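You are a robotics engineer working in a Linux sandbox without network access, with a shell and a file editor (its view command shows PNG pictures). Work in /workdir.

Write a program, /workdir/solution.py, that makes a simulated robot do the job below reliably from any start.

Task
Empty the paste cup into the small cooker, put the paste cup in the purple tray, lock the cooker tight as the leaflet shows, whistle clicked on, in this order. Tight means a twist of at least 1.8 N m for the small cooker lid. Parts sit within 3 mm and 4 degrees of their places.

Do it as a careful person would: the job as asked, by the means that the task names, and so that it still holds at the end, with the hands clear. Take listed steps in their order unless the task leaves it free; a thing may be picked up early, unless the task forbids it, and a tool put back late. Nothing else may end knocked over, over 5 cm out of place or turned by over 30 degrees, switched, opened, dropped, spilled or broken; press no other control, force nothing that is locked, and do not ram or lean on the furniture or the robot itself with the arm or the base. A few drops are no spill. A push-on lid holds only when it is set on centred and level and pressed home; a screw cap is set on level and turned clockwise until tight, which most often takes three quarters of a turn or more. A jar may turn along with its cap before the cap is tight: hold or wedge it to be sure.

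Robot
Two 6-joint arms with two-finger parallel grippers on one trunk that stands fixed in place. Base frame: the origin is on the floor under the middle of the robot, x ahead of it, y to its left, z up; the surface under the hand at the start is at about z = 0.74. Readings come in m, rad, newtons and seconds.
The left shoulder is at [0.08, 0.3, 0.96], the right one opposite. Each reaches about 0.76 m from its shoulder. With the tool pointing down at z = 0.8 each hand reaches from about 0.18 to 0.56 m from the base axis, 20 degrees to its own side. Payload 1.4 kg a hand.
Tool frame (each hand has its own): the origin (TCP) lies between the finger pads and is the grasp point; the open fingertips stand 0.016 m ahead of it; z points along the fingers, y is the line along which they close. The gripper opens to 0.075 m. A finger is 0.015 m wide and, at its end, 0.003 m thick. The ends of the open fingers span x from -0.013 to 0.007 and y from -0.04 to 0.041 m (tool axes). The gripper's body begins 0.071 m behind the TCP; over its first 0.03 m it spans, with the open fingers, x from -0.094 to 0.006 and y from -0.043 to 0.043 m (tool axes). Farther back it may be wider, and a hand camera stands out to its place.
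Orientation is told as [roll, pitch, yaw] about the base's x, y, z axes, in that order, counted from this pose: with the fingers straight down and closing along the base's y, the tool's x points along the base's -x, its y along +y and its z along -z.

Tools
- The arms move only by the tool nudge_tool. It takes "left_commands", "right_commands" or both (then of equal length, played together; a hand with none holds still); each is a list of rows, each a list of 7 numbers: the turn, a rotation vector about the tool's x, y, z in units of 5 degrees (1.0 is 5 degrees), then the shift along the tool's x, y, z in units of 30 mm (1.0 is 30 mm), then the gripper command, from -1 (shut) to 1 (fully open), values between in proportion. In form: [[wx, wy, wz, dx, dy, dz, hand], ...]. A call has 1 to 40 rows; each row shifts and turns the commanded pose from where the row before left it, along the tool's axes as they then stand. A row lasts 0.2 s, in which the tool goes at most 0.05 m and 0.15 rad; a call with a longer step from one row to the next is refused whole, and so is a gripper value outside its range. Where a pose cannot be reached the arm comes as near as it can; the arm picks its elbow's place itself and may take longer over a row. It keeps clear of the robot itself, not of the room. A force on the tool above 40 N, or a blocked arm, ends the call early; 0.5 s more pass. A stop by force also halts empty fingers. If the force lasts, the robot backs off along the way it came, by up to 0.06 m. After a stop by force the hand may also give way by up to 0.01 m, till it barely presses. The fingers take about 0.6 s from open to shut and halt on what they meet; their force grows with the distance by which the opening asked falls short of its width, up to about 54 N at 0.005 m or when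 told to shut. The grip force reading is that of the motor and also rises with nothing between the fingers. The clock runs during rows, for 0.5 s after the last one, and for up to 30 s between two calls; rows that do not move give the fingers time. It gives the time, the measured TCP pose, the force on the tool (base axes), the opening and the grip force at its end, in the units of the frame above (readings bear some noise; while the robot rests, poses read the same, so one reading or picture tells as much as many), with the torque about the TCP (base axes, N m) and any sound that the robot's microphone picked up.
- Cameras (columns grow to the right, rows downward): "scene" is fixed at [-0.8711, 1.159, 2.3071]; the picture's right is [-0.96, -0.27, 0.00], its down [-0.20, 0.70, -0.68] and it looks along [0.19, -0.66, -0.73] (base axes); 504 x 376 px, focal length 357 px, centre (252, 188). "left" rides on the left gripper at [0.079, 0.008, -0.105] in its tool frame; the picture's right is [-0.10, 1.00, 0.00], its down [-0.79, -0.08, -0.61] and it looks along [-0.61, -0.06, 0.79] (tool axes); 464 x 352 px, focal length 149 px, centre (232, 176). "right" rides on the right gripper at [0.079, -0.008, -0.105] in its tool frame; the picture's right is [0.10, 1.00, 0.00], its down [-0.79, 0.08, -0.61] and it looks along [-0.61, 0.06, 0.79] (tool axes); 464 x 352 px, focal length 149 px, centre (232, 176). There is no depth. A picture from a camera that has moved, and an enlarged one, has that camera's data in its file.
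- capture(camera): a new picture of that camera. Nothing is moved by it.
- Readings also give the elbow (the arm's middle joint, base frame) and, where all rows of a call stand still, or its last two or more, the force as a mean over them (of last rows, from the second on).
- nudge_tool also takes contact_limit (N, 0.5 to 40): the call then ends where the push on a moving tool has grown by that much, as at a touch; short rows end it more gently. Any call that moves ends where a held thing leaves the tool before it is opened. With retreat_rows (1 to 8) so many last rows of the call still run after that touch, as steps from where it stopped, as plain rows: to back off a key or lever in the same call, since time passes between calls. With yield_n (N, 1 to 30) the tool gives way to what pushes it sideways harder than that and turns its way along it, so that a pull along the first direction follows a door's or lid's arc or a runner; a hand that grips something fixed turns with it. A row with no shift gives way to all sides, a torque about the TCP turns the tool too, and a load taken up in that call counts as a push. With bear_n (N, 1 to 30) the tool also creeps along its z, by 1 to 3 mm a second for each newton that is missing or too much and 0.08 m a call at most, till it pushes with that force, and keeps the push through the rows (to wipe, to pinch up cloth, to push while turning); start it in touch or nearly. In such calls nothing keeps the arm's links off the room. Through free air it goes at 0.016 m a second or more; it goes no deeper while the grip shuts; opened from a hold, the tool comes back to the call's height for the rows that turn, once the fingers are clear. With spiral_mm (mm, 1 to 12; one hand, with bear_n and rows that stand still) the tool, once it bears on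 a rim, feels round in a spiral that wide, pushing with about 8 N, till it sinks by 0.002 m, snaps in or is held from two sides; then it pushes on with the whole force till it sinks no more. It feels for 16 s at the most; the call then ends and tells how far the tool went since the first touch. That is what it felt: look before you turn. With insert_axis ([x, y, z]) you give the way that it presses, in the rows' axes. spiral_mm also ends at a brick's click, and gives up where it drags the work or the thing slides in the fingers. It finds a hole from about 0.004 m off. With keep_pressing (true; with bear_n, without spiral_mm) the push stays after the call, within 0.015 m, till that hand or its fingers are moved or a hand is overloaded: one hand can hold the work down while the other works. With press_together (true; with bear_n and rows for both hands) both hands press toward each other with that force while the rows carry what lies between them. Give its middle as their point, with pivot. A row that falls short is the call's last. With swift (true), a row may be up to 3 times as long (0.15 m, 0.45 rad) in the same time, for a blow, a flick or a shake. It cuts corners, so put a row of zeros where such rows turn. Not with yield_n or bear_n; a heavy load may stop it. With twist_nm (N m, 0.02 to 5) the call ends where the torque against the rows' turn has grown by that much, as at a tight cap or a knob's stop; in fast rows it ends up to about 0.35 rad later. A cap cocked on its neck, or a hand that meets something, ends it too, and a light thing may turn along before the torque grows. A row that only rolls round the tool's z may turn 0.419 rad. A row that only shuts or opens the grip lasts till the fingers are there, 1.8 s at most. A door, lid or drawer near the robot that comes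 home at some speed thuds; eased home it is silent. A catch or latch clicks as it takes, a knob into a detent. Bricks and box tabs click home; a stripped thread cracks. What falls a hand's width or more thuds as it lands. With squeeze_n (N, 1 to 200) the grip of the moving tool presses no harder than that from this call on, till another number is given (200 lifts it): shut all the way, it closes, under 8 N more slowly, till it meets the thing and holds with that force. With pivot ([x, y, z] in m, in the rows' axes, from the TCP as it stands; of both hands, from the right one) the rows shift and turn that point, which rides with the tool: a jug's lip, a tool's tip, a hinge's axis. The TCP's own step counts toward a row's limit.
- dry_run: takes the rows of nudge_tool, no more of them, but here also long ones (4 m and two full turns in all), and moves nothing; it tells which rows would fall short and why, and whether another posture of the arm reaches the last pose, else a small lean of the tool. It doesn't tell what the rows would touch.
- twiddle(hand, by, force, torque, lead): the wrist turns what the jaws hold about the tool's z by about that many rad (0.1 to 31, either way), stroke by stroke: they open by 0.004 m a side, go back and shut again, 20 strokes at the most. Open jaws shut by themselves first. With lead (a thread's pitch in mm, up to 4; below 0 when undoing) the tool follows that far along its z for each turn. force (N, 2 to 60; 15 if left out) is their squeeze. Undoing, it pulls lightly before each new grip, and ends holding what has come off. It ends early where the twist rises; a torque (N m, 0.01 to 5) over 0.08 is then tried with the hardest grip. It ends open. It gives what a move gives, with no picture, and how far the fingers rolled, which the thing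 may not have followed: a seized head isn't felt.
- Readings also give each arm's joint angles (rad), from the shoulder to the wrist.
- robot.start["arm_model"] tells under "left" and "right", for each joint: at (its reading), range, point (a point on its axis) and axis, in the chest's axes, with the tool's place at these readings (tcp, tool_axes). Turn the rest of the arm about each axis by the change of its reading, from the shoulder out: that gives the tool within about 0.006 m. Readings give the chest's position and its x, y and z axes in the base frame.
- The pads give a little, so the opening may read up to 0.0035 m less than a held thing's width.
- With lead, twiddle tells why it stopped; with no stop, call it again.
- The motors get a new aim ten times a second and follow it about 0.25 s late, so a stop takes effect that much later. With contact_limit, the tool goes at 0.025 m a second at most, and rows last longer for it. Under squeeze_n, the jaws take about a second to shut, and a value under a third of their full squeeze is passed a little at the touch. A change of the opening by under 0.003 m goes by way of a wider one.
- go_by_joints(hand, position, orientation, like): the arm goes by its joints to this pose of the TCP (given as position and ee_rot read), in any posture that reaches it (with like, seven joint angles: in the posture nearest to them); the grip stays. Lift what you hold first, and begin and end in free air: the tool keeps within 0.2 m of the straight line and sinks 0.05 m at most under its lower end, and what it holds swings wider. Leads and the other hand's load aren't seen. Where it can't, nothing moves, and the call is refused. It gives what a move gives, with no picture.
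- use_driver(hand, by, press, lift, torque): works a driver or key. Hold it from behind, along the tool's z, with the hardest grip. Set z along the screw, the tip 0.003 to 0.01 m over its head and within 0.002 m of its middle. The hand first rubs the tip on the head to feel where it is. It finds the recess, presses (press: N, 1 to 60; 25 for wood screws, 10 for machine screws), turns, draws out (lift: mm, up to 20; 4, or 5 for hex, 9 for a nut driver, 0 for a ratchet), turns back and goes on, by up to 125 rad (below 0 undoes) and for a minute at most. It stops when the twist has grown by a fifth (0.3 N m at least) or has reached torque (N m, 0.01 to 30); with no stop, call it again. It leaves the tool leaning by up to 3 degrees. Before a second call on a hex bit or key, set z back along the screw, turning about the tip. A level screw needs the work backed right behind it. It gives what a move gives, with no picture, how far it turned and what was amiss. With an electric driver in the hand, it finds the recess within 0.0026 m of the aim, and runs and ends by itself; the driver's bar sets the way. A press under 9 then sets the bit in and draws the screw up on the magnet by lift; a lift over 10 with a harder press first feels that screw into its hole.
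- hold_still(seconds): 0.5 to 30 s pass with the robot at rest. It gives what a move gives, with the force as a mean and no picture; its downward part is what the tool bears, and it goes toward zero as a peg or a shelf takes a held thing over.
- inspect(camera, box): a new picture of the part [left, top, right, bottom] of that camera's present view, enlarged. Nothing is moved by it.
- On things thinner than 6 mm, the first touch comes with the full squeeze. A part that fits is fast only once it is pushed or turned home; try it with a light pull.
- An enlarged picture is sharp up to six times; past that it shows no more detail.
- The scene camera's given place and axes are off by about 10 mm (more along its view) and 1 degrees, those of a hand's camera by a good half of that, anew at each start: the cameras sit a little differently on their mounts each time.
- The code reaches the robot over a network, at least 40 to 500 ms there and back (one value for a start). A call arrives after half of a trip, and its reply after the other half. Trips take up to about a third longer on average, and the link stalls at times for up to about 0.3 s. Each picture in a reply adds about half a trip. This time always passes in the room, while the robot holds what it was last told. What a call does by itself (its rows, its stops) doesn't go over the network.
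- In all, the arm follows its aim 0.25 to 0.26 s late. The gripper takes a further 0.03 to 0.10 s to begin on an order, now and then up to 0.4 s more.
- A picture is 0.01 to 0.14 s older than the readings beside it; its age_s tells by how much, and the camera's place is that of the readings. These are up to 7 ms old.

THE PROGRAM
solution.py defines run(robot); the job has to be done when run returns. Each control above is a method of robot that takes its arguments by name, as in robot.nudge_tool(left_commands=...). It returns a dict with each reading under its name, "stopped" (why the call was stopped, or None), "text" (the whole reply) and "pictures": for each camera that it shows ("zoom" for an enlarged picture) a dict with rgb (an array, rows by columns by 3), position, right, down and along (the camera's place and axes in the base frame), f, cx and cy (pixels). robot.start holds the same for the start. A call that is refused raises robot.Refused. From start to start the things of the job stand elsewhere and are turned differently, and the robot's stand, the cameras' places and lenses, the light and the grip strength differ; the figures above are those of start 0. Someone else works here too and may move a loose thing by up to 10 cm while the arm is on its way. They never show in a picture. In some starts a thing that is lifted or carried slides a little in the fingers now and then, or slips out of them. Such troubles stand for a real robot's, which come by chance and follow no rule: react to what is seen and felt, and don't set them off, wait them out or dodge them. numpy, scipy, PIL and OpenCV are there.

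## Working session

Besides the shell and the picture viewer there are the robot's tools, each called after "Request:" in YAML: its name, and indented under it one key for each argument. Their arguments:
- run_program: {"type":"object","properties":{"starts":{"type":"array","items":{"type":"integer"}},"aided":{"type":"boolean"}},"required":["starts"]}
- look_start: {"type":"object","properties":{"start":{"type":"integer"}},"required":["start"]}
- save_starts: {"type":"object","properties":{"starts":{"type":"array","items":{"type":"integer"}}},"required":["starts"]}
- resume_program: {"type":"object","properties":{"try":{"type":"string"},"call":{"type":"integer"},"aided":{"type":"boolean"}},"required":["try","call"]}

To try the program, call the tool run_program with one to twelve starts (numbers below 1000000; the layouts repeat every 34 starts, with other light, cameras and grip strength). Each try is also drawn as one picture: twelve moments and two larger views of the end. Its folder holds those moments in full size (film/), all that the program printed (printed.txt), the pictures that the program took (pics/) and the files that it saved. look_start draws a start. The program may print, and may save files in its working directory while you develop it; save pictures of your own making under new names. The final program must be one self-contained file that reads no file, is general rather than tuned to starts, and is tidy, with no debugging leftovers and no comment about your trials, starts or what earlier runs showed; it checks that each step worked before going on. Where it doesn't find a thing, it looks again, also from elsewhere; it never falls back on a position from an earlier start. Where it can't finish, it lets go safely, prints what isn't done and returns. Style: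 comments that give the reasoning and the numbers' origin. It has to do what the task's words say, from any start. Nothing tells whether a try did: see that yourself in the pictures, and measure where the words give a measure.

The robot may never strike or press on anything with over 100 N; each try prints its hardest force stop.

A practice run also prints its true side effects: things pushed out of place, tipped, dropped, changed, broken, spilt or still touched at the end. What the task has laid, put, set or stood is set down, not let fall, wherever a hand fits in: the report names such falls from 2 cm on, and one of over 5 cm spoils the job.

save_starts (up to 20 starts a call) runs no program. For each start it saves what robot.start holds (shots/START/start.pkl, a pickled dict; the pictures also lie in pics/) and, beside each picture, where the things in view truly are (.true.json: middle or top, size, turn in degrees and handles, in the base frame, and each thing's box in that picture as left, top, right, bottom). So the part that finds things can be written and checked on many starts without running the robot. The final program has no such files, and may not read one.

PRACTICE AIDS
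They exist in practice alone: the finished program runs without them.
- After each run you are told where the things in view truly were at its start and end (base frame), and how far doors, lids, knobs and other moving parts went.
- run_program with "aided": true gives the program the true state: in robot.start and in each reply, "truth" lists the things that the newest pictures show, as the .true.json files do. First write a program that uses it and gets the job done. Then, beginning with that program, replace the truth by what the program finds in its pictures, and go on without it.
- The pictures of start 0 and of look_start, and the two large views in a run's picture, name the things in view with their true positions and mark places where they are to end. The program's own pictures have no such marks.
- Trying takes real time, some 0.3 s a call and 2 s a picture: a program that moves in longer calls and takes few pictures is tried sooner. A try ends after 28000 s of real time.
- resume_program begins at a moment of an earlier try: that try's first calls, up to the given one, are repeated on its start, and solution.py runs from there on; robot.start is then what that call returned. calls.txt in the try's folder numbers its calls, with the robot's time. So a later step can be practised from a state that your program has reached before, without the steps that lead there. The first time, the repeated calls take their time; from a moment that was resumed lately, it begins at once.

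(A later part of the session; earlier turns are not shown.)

```bash
cd /workdir; cat src/60_hands.py
```

```text
# ------------------------------------------------------------ looking, handling

# Places of the left hand (x, y, z, tilt) from which its camera looks over the table; the right one's are mirrored.
LOOKOUTS = [(0.33, 0.3, 1.08, 20), (0.35, 0.1, 1.05, 18), (0.44, 0.42, 1.0, 12), (0.42, 0.2, 1.02, 12),
            (0.5, 0.15, 0.99, 32), (0.5, 0.45, 0.99, 32), (0.28, 0.45, 1.04, 5), (0.28, 0.1, 1.04, 5)]
HOVER = 0.012  # a thing is lined up this far above its first touch; the hand's height scatters by up to 6 mm
BEYOND = 0.004  # and it is lowered this much too far, so that it surely touches


def lookout(arm, x, y, z, tilt):
    return arm.solve(hand(x, y * arm.side, z, 0, tilt * DEG))


def gauge(tool, ahead, aside, up):
    """Turns a miss into multiples of what is allowed (mm): level along the hand, along its jaws, and upward."""
    jaws = tool[:3, 1]
    return np.array([np.cross(jaws, [0, 0, 1]) / ahead, jaws / aside, [0, 0, 1 / up]]) * 1000


class Hands:
    """Looks, grasps and set-downs, each checked before the next begins."""

    def __init__(self, robot):
        self.motors = Motors(robot)
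        self.world = World(self.motors)
        self.plan = Planner(self.world)
        self.arms = self.motors.arms
        self.first_pictures = []
        self.fall = None  # the point of the table over which a thing has left the hand

    def travel(self, arm, *postures):
        """Go to the first of some postures to which the way is direct, or failing that, to which there is any."""
        for detours, q in [(False, q) for q in postures] + [(True, q) for q in postures[:2]]:
            if abs(q - arm.q).max() < 1.5 * DEG:
                return
            path = self.plan.route(arm, q, detours)
            if path is not None:
                return self.motors.follow({arm: path}, 0.65 if self.world.held(arm) else 1.0)
        raise NoWay("no free way was found")

    def straight(self, arm, tool, pace=0.3):
        self.motors.follow({arm: self.plan.line(arm, tool)}, pace)

    def rise(self, arm, height, pace=0.3):
        """Lift the hand straight up, as far toward a height as the arm can."""
        tools = shift(z=np.linspace(height, 0, 9)) @ arm.tool()
        self.straight(arm, tools[np.argmax(arm.slack(arm.solve(tools)) > min(DEG, arm.slack(arm.q) - 1e-6))], pace)

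    def park(self, arm):
        try:
            self.travel(arm, self.plan.aside(arm))
        except NoWay:  # the arms may be crossed
            for each in (self.plan.other(arm), arm):
                self.travel(each, self.plan.aside(each))

    def make_way(self, arm, *postures):
        """Park the other arm if it is near this one's way through some postures."""
        other = self.plan.other(arm)
        way = np.vstack([np.linspace(a, b, 6)[1:] for a, b in zip((arm.q, *postures), postures)])
        if gap_between(self.plan.bulk(arm, way), self.plan.bulk(other, other.q)).min() < 0.06:
            self.park(other)

    def settle(self, arm, point, goal, allowed):
        """Bring a point of the tool to a place; `allowed` is a gauge for the miss.

        Friction leaves each joint about 0.25 degrees off. The wrist has the shortest lever, so it does
        the fine work, and the shoulder moves only for what the wrist cannot do.
        """
        for _ in range(4):
            miss = allowed @ (goal - place(arm.tool(), point[None])[0])
            if abs(miss).max() < 1:
                return
            slopes = allowed @ arm.jacobian(arm.q, point)
            for joints in ([3, 4], [1, 3, 4]):
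                change = np.zeros(6)
                change[joints] = np.linalg.lstsq(slopes[:, joints], miss, rcond=None)[0]
                if abs(miss - slopes @ change).max() < 0.8:
                    break
            self.motors.adjust(arm, np.clip(change, -2 * DEG, 2 * DEG) * (abs(change) > 0.1 * DEG))

    def see(self, arm, *things):
        """Measure things in one enlarged picture; gives those that were found."""
        picture = self.world.shoot(arm, self.world.frame(arm, things))
        return [thing for thing in things if self.world.find(picture, thing)]

    def scan(self, arm):
        """Measure all the loose things that a camera shows; gives those that were found."""
        world, picture = self.world, self.world.shoot(arm)
        if world.area is None:
            self.first_pictures.append(picture)
            world.place_leaflet(self.first_pictures[-4:])
        return [thing for thing in sorted(world.things, key=lambda thing: thing.parent is not None)
                if thing.edges and not thing.hidden and not thing.holder() and world.find(picture, thing)]

    def overlook(self, points, distance):
        """Bring the nearest empty hand's camera to look down on some points, and give that arm."""
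        free = [arm for arm in self.arms if not self.world.held(arm)]
        arm = min(free, key=lambda arm: length(arm.base - points.mean(0)))
        views = self.plan.viewpoints(arm, points, distance, 15 * DEG)
        self.make_way(arm, arm.q, *views[:1])
        self.travel(arm, *views)
        return arm

    def vantages(self):
        """Bring a camera to one place after another, first over and around where a thing fell; yields its arm."""
        if self.fall is not None:
            for middle in [self.fall, *place(upright(*self.fall, self.world.random.uniform(0, 2)), ring(0.1, 0, 3))]:
                with contextlib.suppress(Trouble):
                    yield self.overlook(middle + ring(0.1, 0, 8), 0.27)
        for spot, arm in itertools.product(LOOKOUTS, self.arms[::-1]):
            if not self.world.held(arm):
                with contextlib.suppress(Trouble):
                    self.make_way(arm, lookout(arm, *spot))
                    self.travel(arm, lookout(arm, *spot))
                    yield arm

    def search(self, needed):
        """Look over the table from one place after another until the needed things have been seen.

        The others may have been moved as well, so up to four looks are spent on them too.
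        """
        unseen = {thing for thing in self.world.things
                  if thing.edges and not (thing.holder() or thing.hidden or thing.parent is self.world.lid)}
        for looks, arm in enumerate(self.vantages(), 1):
            unseen -= set(self.scan(arm))
            if not unseen or looks >= 4 and unseen.isdisjoint(needed):
                break
        if not unseen.isdisjoint(needed):
            raise Trouble("not found: " + ", ".join(thing.name for thing in needed if thing in unseen))
        self.fall = None

    def look_at(self, thing):
        """Measure a thing from close above, and give the arm that looked."""
        arm = self.overlook(place(thing.world(), thing.skin), 0.2 + 0.6 * thing.size)
        seen = thing in self.scan(arm)
        if thing.side and thing.parent is None:  # it takes an enlarged picture to tell how it stands or lies
            seen |= self.world.detect(self.world.shoot(arm, self.world.frame(arm, [thing])), thing)
        if not seen:
            raise Trouble("the %s is not where it was" % thing.name)
        return arm

    def gripped(self, arm, thing):
        """The jaws show a thing's width to within the give of the pads, a sixth of it or 2.5 mm."""
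        width = self.plan.holds[thing].width
        return abs(arm.width - width) < max(0.0025, width / 6)

    def check_grip(self, arm, thing):
        if arm.width < 0.002:
            raise Trouble("the %s has left the hand" % thing.name)

    def secure(self, arm, thing):
        """Look whether a thing is still held as it was taken. One that has slid by half a pad may fall at any time."""
        self.check_grip(arm, thing)
        seen = thing is self.world.lid or self.see(arm, thing)  # a hand sees its lid at too flat an angle
        return seen and self.gripped(arm, thing) and length(origin(invert(thing.pose)) - thing.taken) < 0.008

    def unmoved(self, thing, before):
        step = difference(before, thing.world())
        return length(step[3:]) < 0.02 and length(step[:3]) < 10 * DEG

    def grasp_pose(self, thing, tool):
        """A grasp in the base frame, raised if the fingertips would dig into the table or clamp the pot's rim."""
        pose = thing.world() @ tool
        half = self.plan.holds[thing].opening / 2
        tips = place(pose, np.array(list(itertools.product((0.0056, -0.0044), (-half, half), [0.016]))))
        return shift(z=max(0, self.world.floor(origin(pose)) - tips[:, 2].min())) @ pose

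    def pick(self, arm, thing, tool):
        """Grasp a thing, the tool at a pose in its frame, and lift it. The hand stays empty if it moves or slides."""
        world, hold, before = self.world, self.plan.holds[thing], thing.world()
        high = arm.solve(backed(before @ tool, [0.11, 0.09, 0.075, RISE[-1], 0.15]))
        room = self.plan.clearance(arm, high, hold.opening)
        high = high[np.argmax((arm.slack(high) > 0.9 * SLACK) & (room > 0.4 * ROOM))]
        self.make_way(arm, high, arm.solve(before @ tool))
        arm.opening = hold.opening
        self.travel(arm, high)
        # From high up the thing shows whole; the second look, close by, leaves little way to err on.
        for height in (place(before, thing.skin)[:, 2].max() - origin(before @ tool)[2] + 0.03, 0):
            if thing not in (self.scan(arm) if height else self.see(arm, thing)):
                raise Trouble("the %s is not where it was" % thing.name)
            if not self.unmoved(thing, before):
                return self.rise(arm, 0.04 * (not height))
            thing.handled = thing.handled or not height
            self.straight(arm, backed(self.grasp_pose(thing, tool), height))
        pose = self.grasp_pose(thing, tool)
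        if length(origin(arm.tool() - pose)) > 0.012:  # friction alone leaves it up to 9 mm off
            raise Trouble("something is in the way of the hand")
        self.settle(arm, np.zeros(3), origin(pose), gauge(pose, *hold.allowed))
        self.motors.jaws(arm, 0.0)
        if not self.gripped(arm, thing):
            raise Trouble("the grasp has missed the %s" % thing.name)
        # Shutting centres the thing between the pads; otherwise it stays as it stood.
        grip = invert(arm.tool()) @ thing.world()
        grip = shift(y=-(grip @ tool)[1, 3]) @ grip
        world.put(thing, arm.tool() @ grip, slip(1.8, 1, firm=0.6), arm)
        thing.taken = origin(invert(grip))
        self.bear(thing)
        world.loosen((arm, "joints"), 0.2 * abs(arm.sag(arm.q)))  # the links bend a little too, which no motor reads
        self.rise(arm, RISE[-1], 0.25)
        if not self.secure(arm, thing):
            self.free_hands()

    def watch(self, arm, points, postures):
        """Go to the first of some postures, and post the other hand to see some points meanwhile. Gives that arm."""
        self.make_way(arm, *postures)
        self.travel(arm, postures[0])
        other = self.plan.other(arm)
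        views = self.plan.viewpoints(other, points, 0.27, 42 * DEG, np.vstack(self.plan.bulk(arm, postures)))
        with contextlib.suppress(NoWay):  # it may see enough from where it is
            self.travel(other, *views)
        return other

    def aim(self, arm, thing, goal):
        """The best of a goal's poses for a thing as it is now held, relative to the goal's support."""
        yaws = turn(2, self.plan.holds[thing].yaws)
        score, tools = self.plan.access(arm, thing, goal, (yaws @ invert(thing.pose))[None])
        if not np.isfinite(score).any():
            return None
        best = score[:, 0].argmax()
        return goal.poses[best] @ tools[best, 0] @ thing.pose

    def carry(self, thing, make_goal):
        """Carry a held thing high over its goal and see that this is still there. Gives goal, seat and watcher."""
        arm = thing.holder()
        for _ in range(3):
            goal = make_goal()
            seat = self.aim(arm, thing, goal)
            if seat is None:
                raise Trouble("the %s cannot be brought to its place as it is held" % thing.name)
            before = goal.frame() @ seat
            points = place(before, thing.skin)
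            if goal.support:
                points = np.vstack([points, place(goal.frame(), goal.support.skin)])
            postures = arm.solve(shift(z=np.array([RISE[-1] - 0.01, 0])) @ before @ invert(thing.pose))
            watcher = self.watch(arm, points, postures)
            if goal.support not in [None, *self.scan(watcher)] and goal.support not in self.scan(arm):
                raise Trouble("the %s is not where it was" % goal.support.name)
            after = goal.frame() @ seat
            free = goal.entry is not None or self.plan.room_at(thing, after[None]) > 0.005
            if free and length(origin(after - before)) < 0.02:
                return goal, seat, watcher
        raise Trouble("the place for the %s keeps changing" % thing.name)

    def lower(self, thing, goal, seat, watcher):
        """Line a held thing up over its seat by sight, and lower it until it touches."""
        arm, exact, before = thing.holder(), goal.entry is not None, goal.frame() @ seat
        eyes = [watcher] if thing is self.world.lid else [watcher, arm]
        for looks in range(5 if exact else 1):
            self.check_grip(arm, thing)
            if looks:
                seen = {each for eye in eyes for each in self.see(eye, goal.support, thing)}
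                if thing not in seen or length(origin(goal.frame() @ seat - before)) > 0.02:
                    raise Trouble("the %s could not be lined up" % thing.name)
            else:
                for eye in eyes[-1:] if exact else eyes:
                    self.see(eye, thing)
            # The thing hovers on the arc along which the shoulder will lower it.
            point = origin(thing.pose)
            q = arm.solve(shift(z=goal.entry or 0.0) @ goal.frame() @ seat @ invert(thing.pose))
            arc = arm.jacobian(q, point)[:, 1]
            hover = arm.tool(q + SHOULDER * HOVER / arc[2])
            # It may miss that arc by 0.8 mm, a step of the sticky wrist, and be 7 mm off along it.
            allowed = np.array([[1, 0, -arc[0] / arc[2]], [0, 1, -arc[1] / arc[2]], [0, 0, 0.12]]) / 0.0008
            miss = abs(allowed @ origin(hover @ thing.pose - thing.world())).max()
            askew = length(difference(arm.tool(), hover)[:3]) > 2 * DEG
            if looks and miss < 1.15 + 0.15 * looks and not askew:
                break
            if miss > 6 or askew or not looks:
                self.straight(arm, hover, 0.25)
            if exact:
                self.settle(arm, point, origin(hover @ thing.pose), allowed)
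        self.motors.sink(arm, point, origin(thing.world() - goal.frame() @ seat)[2] + BEYOND)

    def bear(self, thing):
        """Take up a held thing's weight with the next move."""
        thing.holder().force, thing.holder().point = thing.weight * UP, place(thing.pose, thing.centre)[0]

    def press(self, thing, force):
        """Hand a held thing's weight over to its seat and press it down with some force more."""
        self.motors.exert(thing.holder(), -force * UP, origin(thing.pose))

    def release(self, thing, support=None, opening=None):
        """Let go of a thing that stands, and draw the hand away upward."""
        world, arm, pose = self.world, thing.holder(), thing.world()
        floor = world.floor(origin(pose))
        if support is None and lean(pose) > 45 * DEG:
            world.put(thing, shift(z=floor - place(pose, thing.skin)[:, 2].min()) @ pose, spread(5, 8, 5, 2))
        elif support is None:
            world.put(thing, upright(*origin(pose)[:2], floor, heading(pose)), spread(0.3, 3, 4, 0.5))
        elif thing is world.lid:
            world.couple(pose, heading(invert(support.world()) @ pose))
        else:
            world.put(thing, pose, spread(2, 2, 2, 2), support)
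        arm.force = np.zeros(3)
        self.motors.jaws(arm, opening or self.plan.holds[thing].opening)
        self.rise(arm, RISE[-1], 0.4)

    def set_down(self, thing, make_goal):
        """Set a held thing down on the table or in the tray."""
        self.lower(thing, *self.carry(thing, make_goal))
        self.press(thing, 0.3)
        self.release(thing)

    def free_hands(self, keep=None):
        for thing in self.world.things:
            if thing.holder() and thing is not keep:
                self.set_down(thing, lambda: self.plan.free_places(thing))

    def fetch(self, thing, make_goal):
        """Get a thing into a hand that can bring it to a goal, setting it down for a new grasp if need be."""
        self.free_hands(keep=thing)
        for _ in range(5):
            if thing.holder():
                if self.aim(thing.holder(), thing, make_goal()) is not None:
                    return
                stopover = self.plan.stopover(thing, make_goal())
                self.set_down(thing, lambda: stopover)
                self.look_at(thing)
            score, arm, tool = self.plan.transfer(thing, make_goal())
            if not np.isfinite(score):
                score, arm, tool = self.plan.transfer(thing, self.plan.stopover(thing, make_goal()))
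            if not np.isfinite(score):
                raise Trouble("no grasp leads on with the %s" % thing.name)
            self.pick(arm, thing, tool)
        raise Trouble("the %s could not be fetched" % thing.name)

    def recover(self, needed, again):
        """After a trouble: note what is still held, draw both hands back, and look for the things needed next.

        If there is trouble `again` in the same step, the grasp may be to blame, so what is held is put down.
        """
        for arm in self.arms:
            thing = self.world.held(arm)
            if thing and arm.width > 0.002:
                self.bear(thing)
            else:
                if thing:  # there is no telling how far it has rolled
                    self.fall = np.r_[origin(thing.world())[:2], TABLE]
                    thing.pose = thing.parent = thing = None
                arm.force = np.zeros(3)
                if arm.opening == 0 and arm.width > 0.002:
                    self.motors.jaws(arm, min(arm.width + 0.02, OPEN))
            if self.plan.clearance(arm, arm.q, arm.width, thing, thing and thing.pose) < TRANSIT:
                self.rise(arm, 0.06)
        for arm in sorted(self.arms, key=lambda arm: self.world.held(arm) is not None):
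            self.park(arm)
            if not self.world.held(arm) and arm.opening < OPEN:  # shut fingers hide the middle of the picture
                self.motors.jaws(arm, OPEN)
        self.search(needed)
        if again:
            self.free_hands()
        for thing in needed:
            if thing.handled and thing.parent is None:
                self.look_at(thing)
```

```bash
cd /workdir; cat src/70_job.py; cat dev/h_trace.py; cat dev/x_drop.py
```

```text
# ----------------------------------------------------------------------- job

class Job(Hands):
    """The steps in the order of the task and of the leaflet. Each may be called again after a trouble."""

    def survey(self):
        world = self.world
        things = [thing for thing in world.things if thing.edges]
        if world.tray.pose is None:
            for arm in self.arms:
                any(world.calibrate(arm) for _ in range(2))
            self.motors.follow({arm: np.linspace(arm.q, lookout(arm, *LOOKOUTS[0]), 20) for arm in self.arms})
        self.search(things)
        world.place_leaflet(self.first_pictures[-4:])  # again, now that the things have calibrated the arms
        posts = upright(*origin(world.gasket.world())[:2], TABLE, heading(world.tray.world()) + 45 * DEG)
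        world.put(world.posts, posts, np.zeros(6), world.tray)
        feet = np.vstack([place(thing.world(), thing.skin[(thing.skin[:, 2] == 0) & (
            (length(thing.skin) < 0.1) | (thing is world.tray))]) for thing in things])[:, :2]
        world.area = feet.min(0) + 0.02, feet.max(0) - 0.02

    def aim_cup(self):
        """Hold the cup over the pot, tipped by 30 degrees, well short of running. Gives the poses of the pour."""
        cup, pot = self.world.cup, self.world.pot
        arm = cup.holder()
        score, poses = self.plan.pour(arm, cup.pose)
        if not np.isfinite(score):
            self.free_hands()
            raise Trouble("the cup cannot be tipped over the pot as it is held")
        before, path = pot.world(), arm.solve(pot.world() @ poses @ invert(cup.pose))
        watcher = self.watch(arm, place(before, pot.skin), path[[0, 3, 7, -1]])
        self.motors.follow({arm: path[:4]}, 0.5)
        secure = self.secure(arm, cup)
        if not secure or pot not in self.scan(watcher) or not self.unmoved(pot, before):
            self.motors.follow({arm: path[3::-1]}, 0.5)
            if secure:
                raise Trouble("the pot is not where it was")
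            self.free_hands()
            raise Trouble("the cup has slid in the fingers")
        return poses

    def empty_cup(self):
        cup, pot = self.world.cup, self.world.pot
        cup.full = True
        for _ in range(3):
            if not cup.holder():
                if lean(cup.world()) > 45 * DEG:
                    raise Trouble("the cup has fallen over with the paste in it")
                score, arm, tool = self.plan.transfer(cup, self.plan.tray_places(), pour=True)
                if not np.isfinite(score):
                    raise Trouble("no grasp of the cup allows pouring")
                self.pick(arm, cup, tool)
        if not cup.holder():
            raise Trouble("the cup keeps moving")
        arm, poses = cup.holder(), self.aim_cup()
        path = arm.solve(pot.world() @ poses @ invert(cup.pose))
        self.motors.follow({arm: path[4:]}, 0.28)
        # The paste is thick: it gets time, and a light shake for what clings.
        self.motors.send({arm: [arm.command]}, rest=20)
        self.motors.follow({arm: path[[-2, -1, -2, -1]]}, 0.8)
        self.motors.send({arm: [arm.command]}, rest=15)
        cup.full, cup.weight = False, 0.6
        self.bear(cup)
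        cup.spots = [(STEEL, points, weight) for _, points, weight in cup.spots]
        self.motors.follow({arm: path[::-1]}, 0.6)
        self.see(arm, cup)

    def cup_in_tray(self):
        cup = self.world.cup
        return self.world.in_tray(origin(cup.world())) and lean(cup.world()) < 10 * DEG

    def stow_cup(self):
        world, cup = self.world, self.world.cup
        self.fetch(cup, self.plan.tray_places)
        self.set_down(cup, self.plan.tray_places)
        arm = self.look_at(cup)
        if not self.cup_in_tray():
            raise Trouble("the cup does not stand in the tray")
        # From above, paste colours the whole inside of the cup; a drop on the lip hardly counts.
        inside = [(YELLOW, np.vstack([ring(radius, 0.072, 12) for radius in (0.007, 0.014, 0.02)]), 1)]
        if world.shoot(arm, world.frame(arm, [cup])).spot_score(invert(arm.camera()) @ cup.world(), inside) > 0.15:
            raise Trouble("there is still paste in the cup", redo=self.empty_cup)

    def seated(self, thing, support, height, play, tilt=3.0):
        """Whether a thing is within its play of a support's axis, within 4 mm of a height, and level to a tilt."""
        pose = invert(support.world()) @ thing.world()
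        return length(origin(pose)[:2]) < play and abs(pose[2, 3] - height) < 0.004 and lean(pose) < tilt * DEG

    def seat_gasket(self):
        gasket, pot = self.world.gasket, self.world.pot
        # The outer finger comes to rest on the rim or just inside it, with the gasket in its recess or just over it.
        goal = Goal(pot, shift(z=POT_TOP)[None], entry=0.0)
        self.fetch(gasket, lambda: goal)
        arm, (_, seat, watcher) = gasket.holder(), self.carry(gasket, lambda: goal)
        self.lower(gasket, goal, seat, watcher)
        if not self.seated(gasket, pot, POT_TOP - 0.0005, 0.0025):
            raise Trouble("the gasket has strayed on the way down")
        self.release(gasket, pot, opening=0.013)  # any wider, and that finger would shove the pot
        pot.spots[0] = (GLOSS, *pot.spots[0][1:])  # the rim now looks black as well as grey
        seen = any(gasket in self.see(eye, gasket, pot) for eye in (watcher, arm))
        if not seen or not self.seated(gasket, pot, GASKET_SEAT, 0.003):
            raise Trouble("the gasket does not lie in its seat")

    def level_lid(self, watcher, tilt):
        """Press the lowered lid level, twice if need be. Gives whether it is then seated to within a tilt."""
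        lid, pot, arm = self.world.lid, self.world.pot, self.world.lid.holder()
        self.see(watcher, lid, pot)
        for _ in range(2):
            now = invert(pot.world()) @ lid.world()
            level = pot.world() @ upright(*origin(now)[:2], LID_SEAT, heading(now))
            arm.force, arm.point = -3 * UP, origin(lid.pose)
            self.motors.follow({arm: self.plan.line(arm, level @ invert(lid.pose))}, 0.15, touch=True)
            self.check_grip(arm, lid)
            if lid in self.see(watcher, lid, pot) and self.seated(lid, pot, LID_SEAT, 0.005, tilt):
                return True
        return False

    def set_lid(self):
        gasket, lid, pot = self.world.gasket, self.world.lid, self.world.pot
        if pot.parent is lid:
            return
        # The far side goes in first. Weight on the handle tips a loose lid, which then cocks with that side on the rim.
        seat = upright(0, 0, LID_SEAT, LOCK_TURN) @ shift(-0.08) @ turn(1, -1.5 * DEG) @ shift(0.08)
        goal = Goal(pot, seat[None], entry=0.008)
        self.fetch(lid, lambda: goal)
        gasket.hidden = pot.hidden = False
        arm, (_, seat, watcher) = lid.holder(), self.carry(lid, lambda: goal)
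        if not self.seated(gasket, pot, GASKET_SEAT, 0.004):
            raise Trouble("the gasket has left its seat", redo=self.seat_gasket)
        gasket.hidden = True
        # Let go askew, it would topple. The camera tells its tilt to a degree; cocked on the rim, it leans by 2.
        for tilt in (1.1, 1.2, 1.3, 1.4):
            self.lower(lid, goal, seat, watcher)
            if self.level_lid(watcher, tilt):
                break
            self.bear(lid)
            self.rise(arm, 0.02)
        else:
            raise Trouble("the lid does not go into its seat")
        # The first 10 degrees take little twist and bring the lugs under the rim; then it must not be lifted again.
        arc = pot.world() @ turn(2, np.linspace(0, -10, 11) * DEG) @ invert(pot.world())
        try:
            self.motors.follow({arm: arm.solve(arc @ arm.tool())}, 0.15, touch=True)
        finally:
            self.release(lid, pot)
        self.see(watcher, lid, pot)

    def lock_angle(self):
        return -heading(self.world.pot.pose)

    def squeeze(self, roles, poses):
        """Push the lid's handle on in short steps until it stands. Gives the handles' angles and the twist felt."""
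        pot, radius = self.world.pot.world(), roles[0][2]
        angles, push, twist, stops = np.array([0, self.lock_angle()]), 0.4, 0.0, 0
        while push < 1.6 * TWIST and stops < 3:
            # Both hands push along one line, so that the cooker does not slide.
            across, goal = (pot @ turn(2, angles.mean()))[:3, 1], angles[1] - LOCK_STEP
            for arm, way, *_ in roles:
                arm.force, arm.point = way * push / radius * across, PUSH_POINT
            try:
                self.motors.follow({arm: self.plan.line(arm, tool) for arm, tool in poses(0, goal).items()}, 0.15, True)
            except Trouble:  # the robot may take a stiff spot for a blocked arm
                stops += 1
            x, y, z = np.transpose([place(invert(pot) @ arm.tool(), PUSH_POINT[None])[0] for arm, *_ in roles])
            before, now = angles, np.arctan2(y + [0.014, -0.014], x)
            if now[1] - now[0] < -8 * DEG or abs(z - [PUSH_HEIGHT[1], PUSH_HEIGHT[-1]]).max() > 0.013:
                break  # a hand has slipped off, or there is no stop
            # Friction makes the hand that holds read low, so the smaller reading is a lower bound.
            felt = min(abs(arm.wrench[2] + np.cross(origin(arm.tool() - pot), arm.wrench[3:])[2]) for arm in self.arms)
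            angles, twist = now, max(twist, felt)
            headway = np.diff(before - now)[0] / LOCK_STEP
            if felt > TWIST and headway < 0.4:
                break
            push += 0.05 + 0.35 * np.clip(1 - headway, 0, 1)
        for arm in self.arms:
            arm.force = np.zeros(3)
        return angles, twist

    def tighten(self):
        """One hand's shut fingers stop the pot's handle while the other's push the lid's handle onto it."""
        world, plan, lid, pot = self.world, self.plan, self.world.lid, self.world.pot
        roles = plan.pushers(pot.world())
        if roles is None:
            raise Trouble("the handles are out of reach")

        def poses(pot_angle, lid_angle):
            return {arm: plan.push_poses(pot.world(), way, pot_angle if way > 0 else lid_angle, *pose)
                    for arm, way, *pose in roles}

        for arm, *_ in roles:
            q = arm.solve(shift(z=0.05) @ poses(-8 * DEG, self.lock_angle() + 8 * DEG)[arm])
            if arm is roles[0][0]:
                self.make_way(arm, q)
            arm.opening = 0.0
            self.travel(arm, q)
        beside = poses(-5 * DEG, self.lock_angle() + 5 * DEG)
        self.motors.follow({arm: plan.line(arm, tool) for arm, tool in beside.items()}, 0.3)
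        for arm, tool in beside.items():
            if length(origin(arm.tool() - tool)) > 0.015:
                raise Trouble("something is in the way beside the handles")
            self.settle(arm, PUSH_POINT, place(tool, PUSH_POINT[None])[0], gauge(tool, 6, 4, 2))
        touching = poses(0, self.lock_angle())
        self.motors.follow({arm: plan.line(arm, tool) for arm, tool in touching.items()}, 0.15, touch=True)
        angles, twist = self.squeeze(roles, poses)
        apart = poses(angles[0] - 6 * DEG, angles[1] + 6 * DEG)
        if twist > 1.0:  # else the hands may have pushed nothing but air
            world.couple(pot.world() @ turn(2, angles[1]), max(angles[1] - angles[0], 0))
        self.motors.send({arm: np.linspace(arm.command, arm.aim(arm.solve(tool)), 8) for arm, tool in apart.items()})
        for arm in self.arms:
            self.rise(arm, 0.07, 0.4)
        self.look_at(lid)
        if self.lock_angle() < 6 * DEG and twist < 1.0:
            world.put(pot, pot.world(), spread(0.2, 3, 3, 0.3))
            pot.hidden = True
            raise Trouble("the lid turns freely", redo=self.set_lid)
        if self.lock_angle() > 6 * DEG or twist < TWIST:
            raise Trouble("the lid is not tight")

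    def press_whistle(self):
        """Press the whistle onto the pin, at one spot after another until it is heard to snap."""
        whistle, lid = self.world.whistle, self.world.lid
        # At first it is only lowered half way onto the pin, so that it presses little if it misses.
        goal = Goal(lid, shift(z=PIN_TOP - 0.005)[None], entry=0.005)
        self.fetch(whistle, lambda: goal)
        _, seat, watcher = self.carry(whistle, lambda: goal)
        self.motors.heard = ""
        # It finds the pin from 2.8 mm off. The hand's camera tells distances worst, so these are tried first.
        aside = (seat @ invert(whistle.pose))[:3, 1]
        for offset in ((0, 0), (4, 0), (-4, 0), (2, 3), (-2, -3), (2, -3), (-2, 3), (8, 0), (-8, 0)):
            way = np.dot(offset, [np.cross(aside, UP), aside]) / 1000
            self.lower(whistle, goal, shift(*way[:2]) @ seat, watcher)
            for force in (1, 3, 5, 8):
                self.press(whistle, force)
                if "snap" in self.motors.heard:
                    self.press(whistle, 0)
                    return self.release(whistle, lid)
            self.bear(whistle)
            self.rise(whistle.holder(), 0.012)
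        raise Trouble("the whistle has not clicked on")

    def click_whistle(self):
        whistle, lid = self.world.whistle, self.world.lid
        if whistle.parent is not lid:
            self.press_whistle()
        self.world.put(whistle, lid.world() @ shift(z=WHISTLE_SEAT), spread(1, 0, 1, 2), lid)
        self.look_at(whistle)

    def check_cup(self):
        """The hands, and others, have worked beside the cup since it was put away."""
        if not self.world.cup.holder():
            self.look_at(self.world.cup)
        if self.world.cup.holder() or not self.cup_in_tray():
            self.stow_cup()

    def withdraw(self):
        with contextlib.suppress(Trouble):
            self.free_hands()
        for arm in self.arms:
            self.park(arm)
            thing = self.world.held(arm)
            if thing:  # no proper place was found for it, so it is lowered to the table where it is parked
                self.rise(arm, TABLE - place(thing.world(), thing.skin)[:, 2].min())
                self.release(thing)

    def work(self, steps):
        """Carry out steps of (method, things needed, words) in order. Gives the words for those not done."""
        methods, index, fresh = [step[0] for step in steps], 0, True
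        troubles = dict.fromkeys(methods, 0)
        while index < len(steps) and max(troubles.values()) < 6:
            method, needed, _ = steps[index]
            try:
                if not fresh:
                    self.recover(needed, again=troubles[method] % 3 == 2)
                method()
                index, fresh = index + 1, True
            except Trouble as trouble:
                print("Trouble: %s." % trouble)
                troubles[method] += 1
                index, fresh = methods.index(trouble.redo or method), False
        return [words for _, _, words in steps[index:]]


def run(robot):
    job = Job(robot)
    tray, pot, lid, cup, gasket, whistle, *_ = job.world.things
    undone = job.work([
        (job.survey, [], "find the things"),
        (job.empty_cup, [cup, pot], "empty the paste cup into the cooker"),
        (job.stow_cup, [cup, tray], "put the cup in the tray"),
        (job.seat_gasket, [gasket, pot], "lay the gasket in the rim"),
        (job.set_lid, [lid, pot], "set the lid on"),
        (job.tighten, [lid], "turn the lid tight"),
        (job.click_whistle, [whistle, lid], "click the whistle on"),
        (job.check_cup, [cup, tray], "see that the cup still stands in the tray")])
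    undone += job.work([(job.withdraw, [], "clear the hands")])
    print("Not done: %s." % "; ".join(undone) if undone else "All steps are done.")
# ---- dev: trace
import traceback, json as _json
NAMES={'tray':'purple tray','lid':'small cooker lid','pot':'small cooker','cup':'paste cup','gasket':'gasket','whistle':'red-topped whistle','leaflet':'leaflet'}
def true_pose(truth,name):
    o=truth.get(NAMES.get(name))
    if o is None or name=='leaflet': return None
    a=o['yaw']*DEG; off={'pot':0.054,'lid':0.0625}.get(name,0); x,y=o['centre'][0]-off*np.cos(a),o['centre'][1]-off*np.sin(a)
    return upright(x,y,o['foot_top_z'][0],a if name in('pot','lid','tray') else 0)
def fm(v,k=1e3,n=1): return '('+','.join(('%.'+str(n)+'f')%(x*k) for x in np.ravel(v))+')'
def nm(a): return a.name if hasattr(a,'name') else ('goal:'+nm(a.support) if isinstance(a,Goal) else ('%.3g'%a if isinstance(a,float) else (a if isinstance(a,str) else '')))
R=None; J=None; DEPTH=[0]; PICS=True
def stamp(): return '%3d %5.1f '%(R.n,R.last['time_s'])+' '*DEPTH[0]
def traced(cls,name,after=None,pre=True):
    f=getattr(cls,name)
    def g(self,*a,**k):
        if pre: say(stamp()+name,*[nm(x) for x in a])
        DEPTH[0]+=1
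        try: r=f(self,*a,**k)
        except Trouble as t:
            if not getattr(t,'said',0): t.said=1; say(stamp()+'TROUBLE',t)
            raise
        finally: DEPTH[0]-=1
        if after:
            o=after(self,r,*a,**k)
            if o: say(stamp()+o)
        return r
    setattr(cls,name,g)
def dots(im,px,col,s,r=1.0):
    for u,v in px:
        if abs(u)<3000 and abs(v)<3000: cv2.circle(im,(int(round((u*s-.5)*16)),int(round((v*s-.5)*16))),int(r*16),col,-1,cv2.LINE_AA,4)
def a_find(W,ok,pic,t):
    if not PICS: return ('+' if ok else 'MISS')+' %s %s'%(pic.arm.name[0],t.name)+('' if t.pose is None else ' s%.2f'%W.visible(pic,t,t.world())[1]) if not ok and t.pose is not None and W.visible(pic,t,t.world())[1]>.1 else None
    e=R.log[-1]
    if 'im' not in e.keys():
        im=cv2.resize(e['cam']['rgb'],None,fx=2,fy=2,interpolation=cv2.INTER_CUBIC); m=cv2.resize(np.isinf(pic.free).astype(np.uint8),None,fx=2,fy=2,interpolation=cv2.INTER_NEAREST)
        im[cv2.morphologyEx(m,cv2.MORPH_GRADIENT,np.ones((2,2)))>0]=(0,255,255); 
        for x in R.log: x.pop('im',None)
        e['im']=im
    share=0
    if t.pose is not None:
        rows,share=W.visible(pic,t,t.world())
        if len(rows): dots(e['im'],pic.project(invert(pic.arm.camera())@t.world(),rows[:,:3])[0],(0,255,0) if ok else (255,0,0),2)
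    cv2.imwrite('v%03d.jpg'%e['n'],e['im'][...,::-1],[1,88])
    if not ok and share<.3 and e['box'] is None: return
    T=true_pose(R.truth,t.name) if NAMES[t.name] in R.fresh else None; o=''
    if t.pose is not None:
        P=t.world(); o=' at'+fm(origin(P),1,4)+('y%.1f'%(heading(P)/DEG) if t.turns else '')+' l%.1f'%(lean(P)/DEG)
        tr=R.truth.get(NAMES[t.name],{})
        if T is not None and tr.get('tilt',0)>3: o+=' tilt%d mid'%tr['tilt']+fm(place(P,(t.skin.min(0)+t.skin.max(0))[None]/2)[0]-tr['centre'])
        elif T is not None: o+=' err'+fm(origin(P)-origin(T))+('y%.1f'%(((heading(P)-heading(T))/DEG+90)%180-90) if t.turns else '')
    n=getattr(W,'note',None); W.note=None
    return '%s %s %s s%.1f%s %s'%('+' if ok else 'MISS',pic.arm.name[0],t.name,share,o,'' if n is None else ' '.join('%.2f/%.2f'%x for x in n[0])+' !%d'%n[1])
def a_settle(H,r,arm,point,goal,allowed): return 'settled '+fm(allowed@(place(arm.tool(),point[None])[0]-goal),1)
def a_straight(H,r,arm,tool,*a,**k): return 'straight %s to%s miss%s rot%s'%(arm.name[0],fm(origin(tool),1,3),fm(origin(arm.tool())-origin(tool)),fm(difference(tool,arm.tool())[:3],1/DEG))
def a_travel(H,r,arm,*qs): return 'travel %s %s t%d miss%s'%(arm.name[0],fm(origin(arm.tool()),1,3),np.arccos(-arm.tool()[2,2])/DEG,fm(min((arm.q-q for q in qs),key=length),1/DEG))
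def rel(arm):
    W=J.world; t=W.held(arm)
    if t is None: return ''
    b=W.lid if t is W.whistle else W.pot; P=t.world(); d=origin(P)-origin(b.world())
    return ' %s rel%s l%.1f'%(t.name,fm(d),lean(P)/DEG)+(' y%.1f'%(heading(invert(b.world())@P)/DEG) if t.turns else '') if length(d[:2])<.03 else ' z%.4f'%P[2,3]
traced(World,'detect',lambda W,ok,pic,t:'detect %s %s '%(t.name,ok)+' '.join('%.2f,%.2f,%.2f,%d'%x for x in getattr(W,'scores',[]) if isinstance(x,tuple))[:100]+(' l%.0f'%(lean(t.world())/DEG) if ok else '') if t.handled else None,False)
traced(World,'find',a_find,False); traced(Hands,'settle',a_settle,False); traced(Hands,'straight',a_straight,False); traced(Hands,'travel',a_travel,False)
traced(Motors,'adjust',lambda M,r,arm,c:'adjust'+fm(c,1/DEG,2)+rel(arm),False)
traced(Motors,'jaws',lambda M,r,arm,o:'jaws %s %.0f -> %.1f'%(arm.name[0],o*1e3,arm.width*1e3)+rel(arm),False)
traced(Motors,'exert',lambda M,r,arm,l,p:'lean %.1f%s F%s %s'%(l[2],rel(arm),fm(arm.wrench[3:],1),M.heard),False)
traced(Motors,'sink',lambda M,r,arm,p,d:'sink %.1f%s F%s lead%s %s'%(d*1e3,rel(arm),fm(arm.wrench[3:],1),fm(arm.lead(),1/DEG),M.heard),False)
def a_follow(M,r,paths,*a,**k):
    if all(length(a.force[:2])>0 for a in M.arms):
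        P=J.world.pot.world(); return 'push %.1fN '%length(M.arms[0].force)+' '.join('%s tip%s tw%.2f F%s'%(a.name[0],fm(place(invert(P)@a.tool(),PUSH_POINT[None]),1e3,0),a.wrench[2]+np.cross(origin(a.tool())-origin(P),a.wrench[3:])[2],fm(a.wrench[3:],1,0)) for a in M.arms)
traced(Motors,'follow',a_follow,False)
traced(Job,'squeeze',lambda J,r,*a:'SQUEEZED %s twist %.2f'%(fm(r[0],1/DEG),r[1]),False)
def a_seated(H,r,t,s,h,*a):
    P=invert(s.world())@t.world(); return 'SEATED %s %s %s up %.1f tilt %.1f yaw %.1f'%(r,t.name,fm(origin(P)[:2]),(P[2,3]-h)*1e3,lean(P)/DEG,heading(P)/DEG)
traced(Job,'seated',a_seated,False)
traced(Hands,'secure',lambda H,r,a,t:None if r else 'INSECURE %s %s w%.1f'%(t.name,fm(origin(invert(t.pose))-t.taken),a.width*1e3),False)
for n in 'search look_at pick carry lower release set_down recover'.split(): traced(Hands,n)
for n in 'survey empty_cup stow_cup seat_gasket set_lid tighten click_whistle check_cup'.split(): traced(Job,n)
_init=Job.__init__
def _job(self,robot):
    global J; J=self; _init(self,robot)
Job.__init__=_job
#CUT
# state is saved at each step's start; RESUME = (run dir, call) goes on from there
RESUME=None
ARM=('q','foot','play','reading','offset','mount','command','lag','bias','force','point','opening','width','travel','wrench','snags')
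def dump(step):
    W=J.world; pickle.dump(dict(step=step,start=R.start0,arms=[{k:getattr(a,k) for k in ARM} for a in J.arms],cov=W.cov,area=W.area,truth=R.truth,rng=W.random,fall=J.fall,
        things=[(t.pose,getattr(t.parent,'name',None),t.hidden,t.weight,t.spots,t.handled,t.full) for t in W.things],fallen=[t.fallen for t in W.things],taken=[t.taken for t in W.things]),open('state%03d.pkl'%R.n,'wb'))
_work=Job.work
def work(self,steps):
    global RESUME
    if RESUME:
        S=RESUME; RESUME=None; W=self.world; W.cov,W.area=S['cov'],S['area']; by={x.name:x for x in (*W.things,*self.arms)}
        W.random=S.get('rng',W.random); self.fall=S.get('fall')
        for t,f in zip(W.things,S.get('fallen',[])): t.fallen=f
        for t,f in zip(W.things,S.get('taken',[])): t.taken=f
        for a,d in zip(self.arms,S['arms']): a.__dict__.update(d)
        for t,(t.pose,p,t.hidden,t.weight,t.spots,t.handled,t.full) in zip(W.things,S['things']): t.parent=by.get(p)
        steps=steps[[s[0].__name__ for s in steps].index(S['step']):]
    return _work(self,steps)
Job.work=work
LIMIT=4; _recover=Hands.recover
def recover(self,needed,again):
    global LIMIT; LIMIT-=1
    if LIMIT<0: raise SystemExit('too many troubles')
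    for a in self.arms:
        t=self.world.held(a)
        if t and a.width<.002: say(stamp()+'LOST',t.name,fm(origin(t.world()),1,3))
    return _recover(self,needed,again)
Hands.recover=recover
def saving(name):
    f=getattr(Job,name)
    def g(self): dump(name); return f(self)
    g.__name__=name; setattr(Job,name,g)
for n in 'survey empty_cup stow_cup seat_gasket set_lid tighten click_whistle check_cup'.split(): saving(n)
_run=run
def run(robot):
    global R,RESUME; R=Rec(robot); t0=_time.time(); R.start0=robot.start
    if RESUME:
        R.replay(RESUME[0],RESUME[-1]); R.n=RESUME[1]; RESUME=pickle.load(open('/workdir/runs/%s/state%03d.pkl'%RESUME[:2],'rb')); R.start=R.start0=RESUME['start']; R.truth=RESUME['truth']; R.last=R.start
    try: _run(R)
    except SystemExit: say('ABORTED')
    except BaseException: say(traceback.format_exc()); raise
    finally:
        for x in R.log: x.pop('im',None)
        R.save(); say('real %.0f s, %d calls, %d pictures'%(_time.time()-t0,R.n,len(R.log)),{k:round(v) for k,v in R.t.items()},'cpu %.0f'%_time.process_time())
# ---- dev: practise the recovery from drops (the jaws are opened on purpose)
import os
START=int(os.path.basename(os.getcwd()).split('start')[-1]) if 'start' in os.path.basename(os.getcwd()) else None
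RNG=None; PLAN={}; CARRY=[False]
def drop(arm,how):
    t=J.world.held(arm); PLAN.pop(t.name); say(stamp()+'DROP',t.name,how,fm(origin(t.world()),1,3),'rel pot',fm(origin(t.world()-J.world.pot.world()),1,3))
    J.motors.jaws(arm,min(arm.width+.009,OPEN)); J.motors.jaws(arm,0.0); raise Trouble('dropped')
def due(arm,stage):
    t=J.world.held(arm); return t is not None and PLAN.get(t.name)==stage
_follow=Motors.follow
def follow(self,paths,*a,**k):
    for arm,path in paths.items():
        if CARRY[0] and due(arm,'travel') and len(path)>3:
            f=RNG.uniform(.35,.95); _follow(self,{arm:path[:int(len(path)*f)+1]},*a,**k); drop(arm,'travel %.2f'%f)
    return _follow(self,paths,*a,**k)
Motors.follow=follow
_carry=Hands.carry
def carry(self,thing,g):
    CARRY[0]=True
    try: r=_carry(self,thing,g)
    finally: CARRY[0]=False
    if due(thing.holder(),'high'): drop(thing.holder(),'high')
    return r
Hands.carry=carry
_sink=Motors.sink
def sink(self,arm,*a):
    if due(arm,'hover'): drop(arm,'hover')
    return _sink(self,arm,*a)
Motors.sink=sink
_vant=Hands.vantages
Hands.vantages=lambda self:itertools.islice(_vant(self),5 if self.world.area is not None else 99)
def tell(name):
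    t=R.truth.get(NAMES[name]); p=true_pose(R.truth,'pot')
    say(stamp()+'TRUTH',name,t and (t['centre'],'tilt',t['tilt'],'yaw',t['yaw'],t['foot_top_z']),'pot',fm(origin(p),1,3))
def work(self,steps):
    global LIMIT,RNG,RESUME
    if len(steps)==1: return _work(self,steps)
    by={s[0].__name__:s for s in steps}; W=self.world
    _work(self,[by['survey']]); RNG=np.random.default_rng(int(abs(origin(W.pot.world())[1])*1e7))
    PLAN.update({n:RNG.choice(s) for n,s in (('gasket',['travel','high','high']),('lid',['travel','high','travel','high','hover']),('whistle',['travel','high','hover']))}); say('PLAN',PLAN)
    for step,name in (('seat_gasket','gasket'),('set_lid','lid'),('click_whistle','whistle')):
        LIMIT=3
        try: ok=not _work(self,[by[step]])
        except SystemExit: ok=False
        tell(name); say('RESULT',name,ok); R.save()
        if not ok:
            t=getattr(W,name)
            if t.holder() or name=='lid' and t.pose is None: break
            if name=='gasket':
                W.put(t,W.pot.world()@shift(z=GASKET_SEAT),spread(1,1,1,1),W.pot); t.edges=[]
    return []
Job.work=work
```

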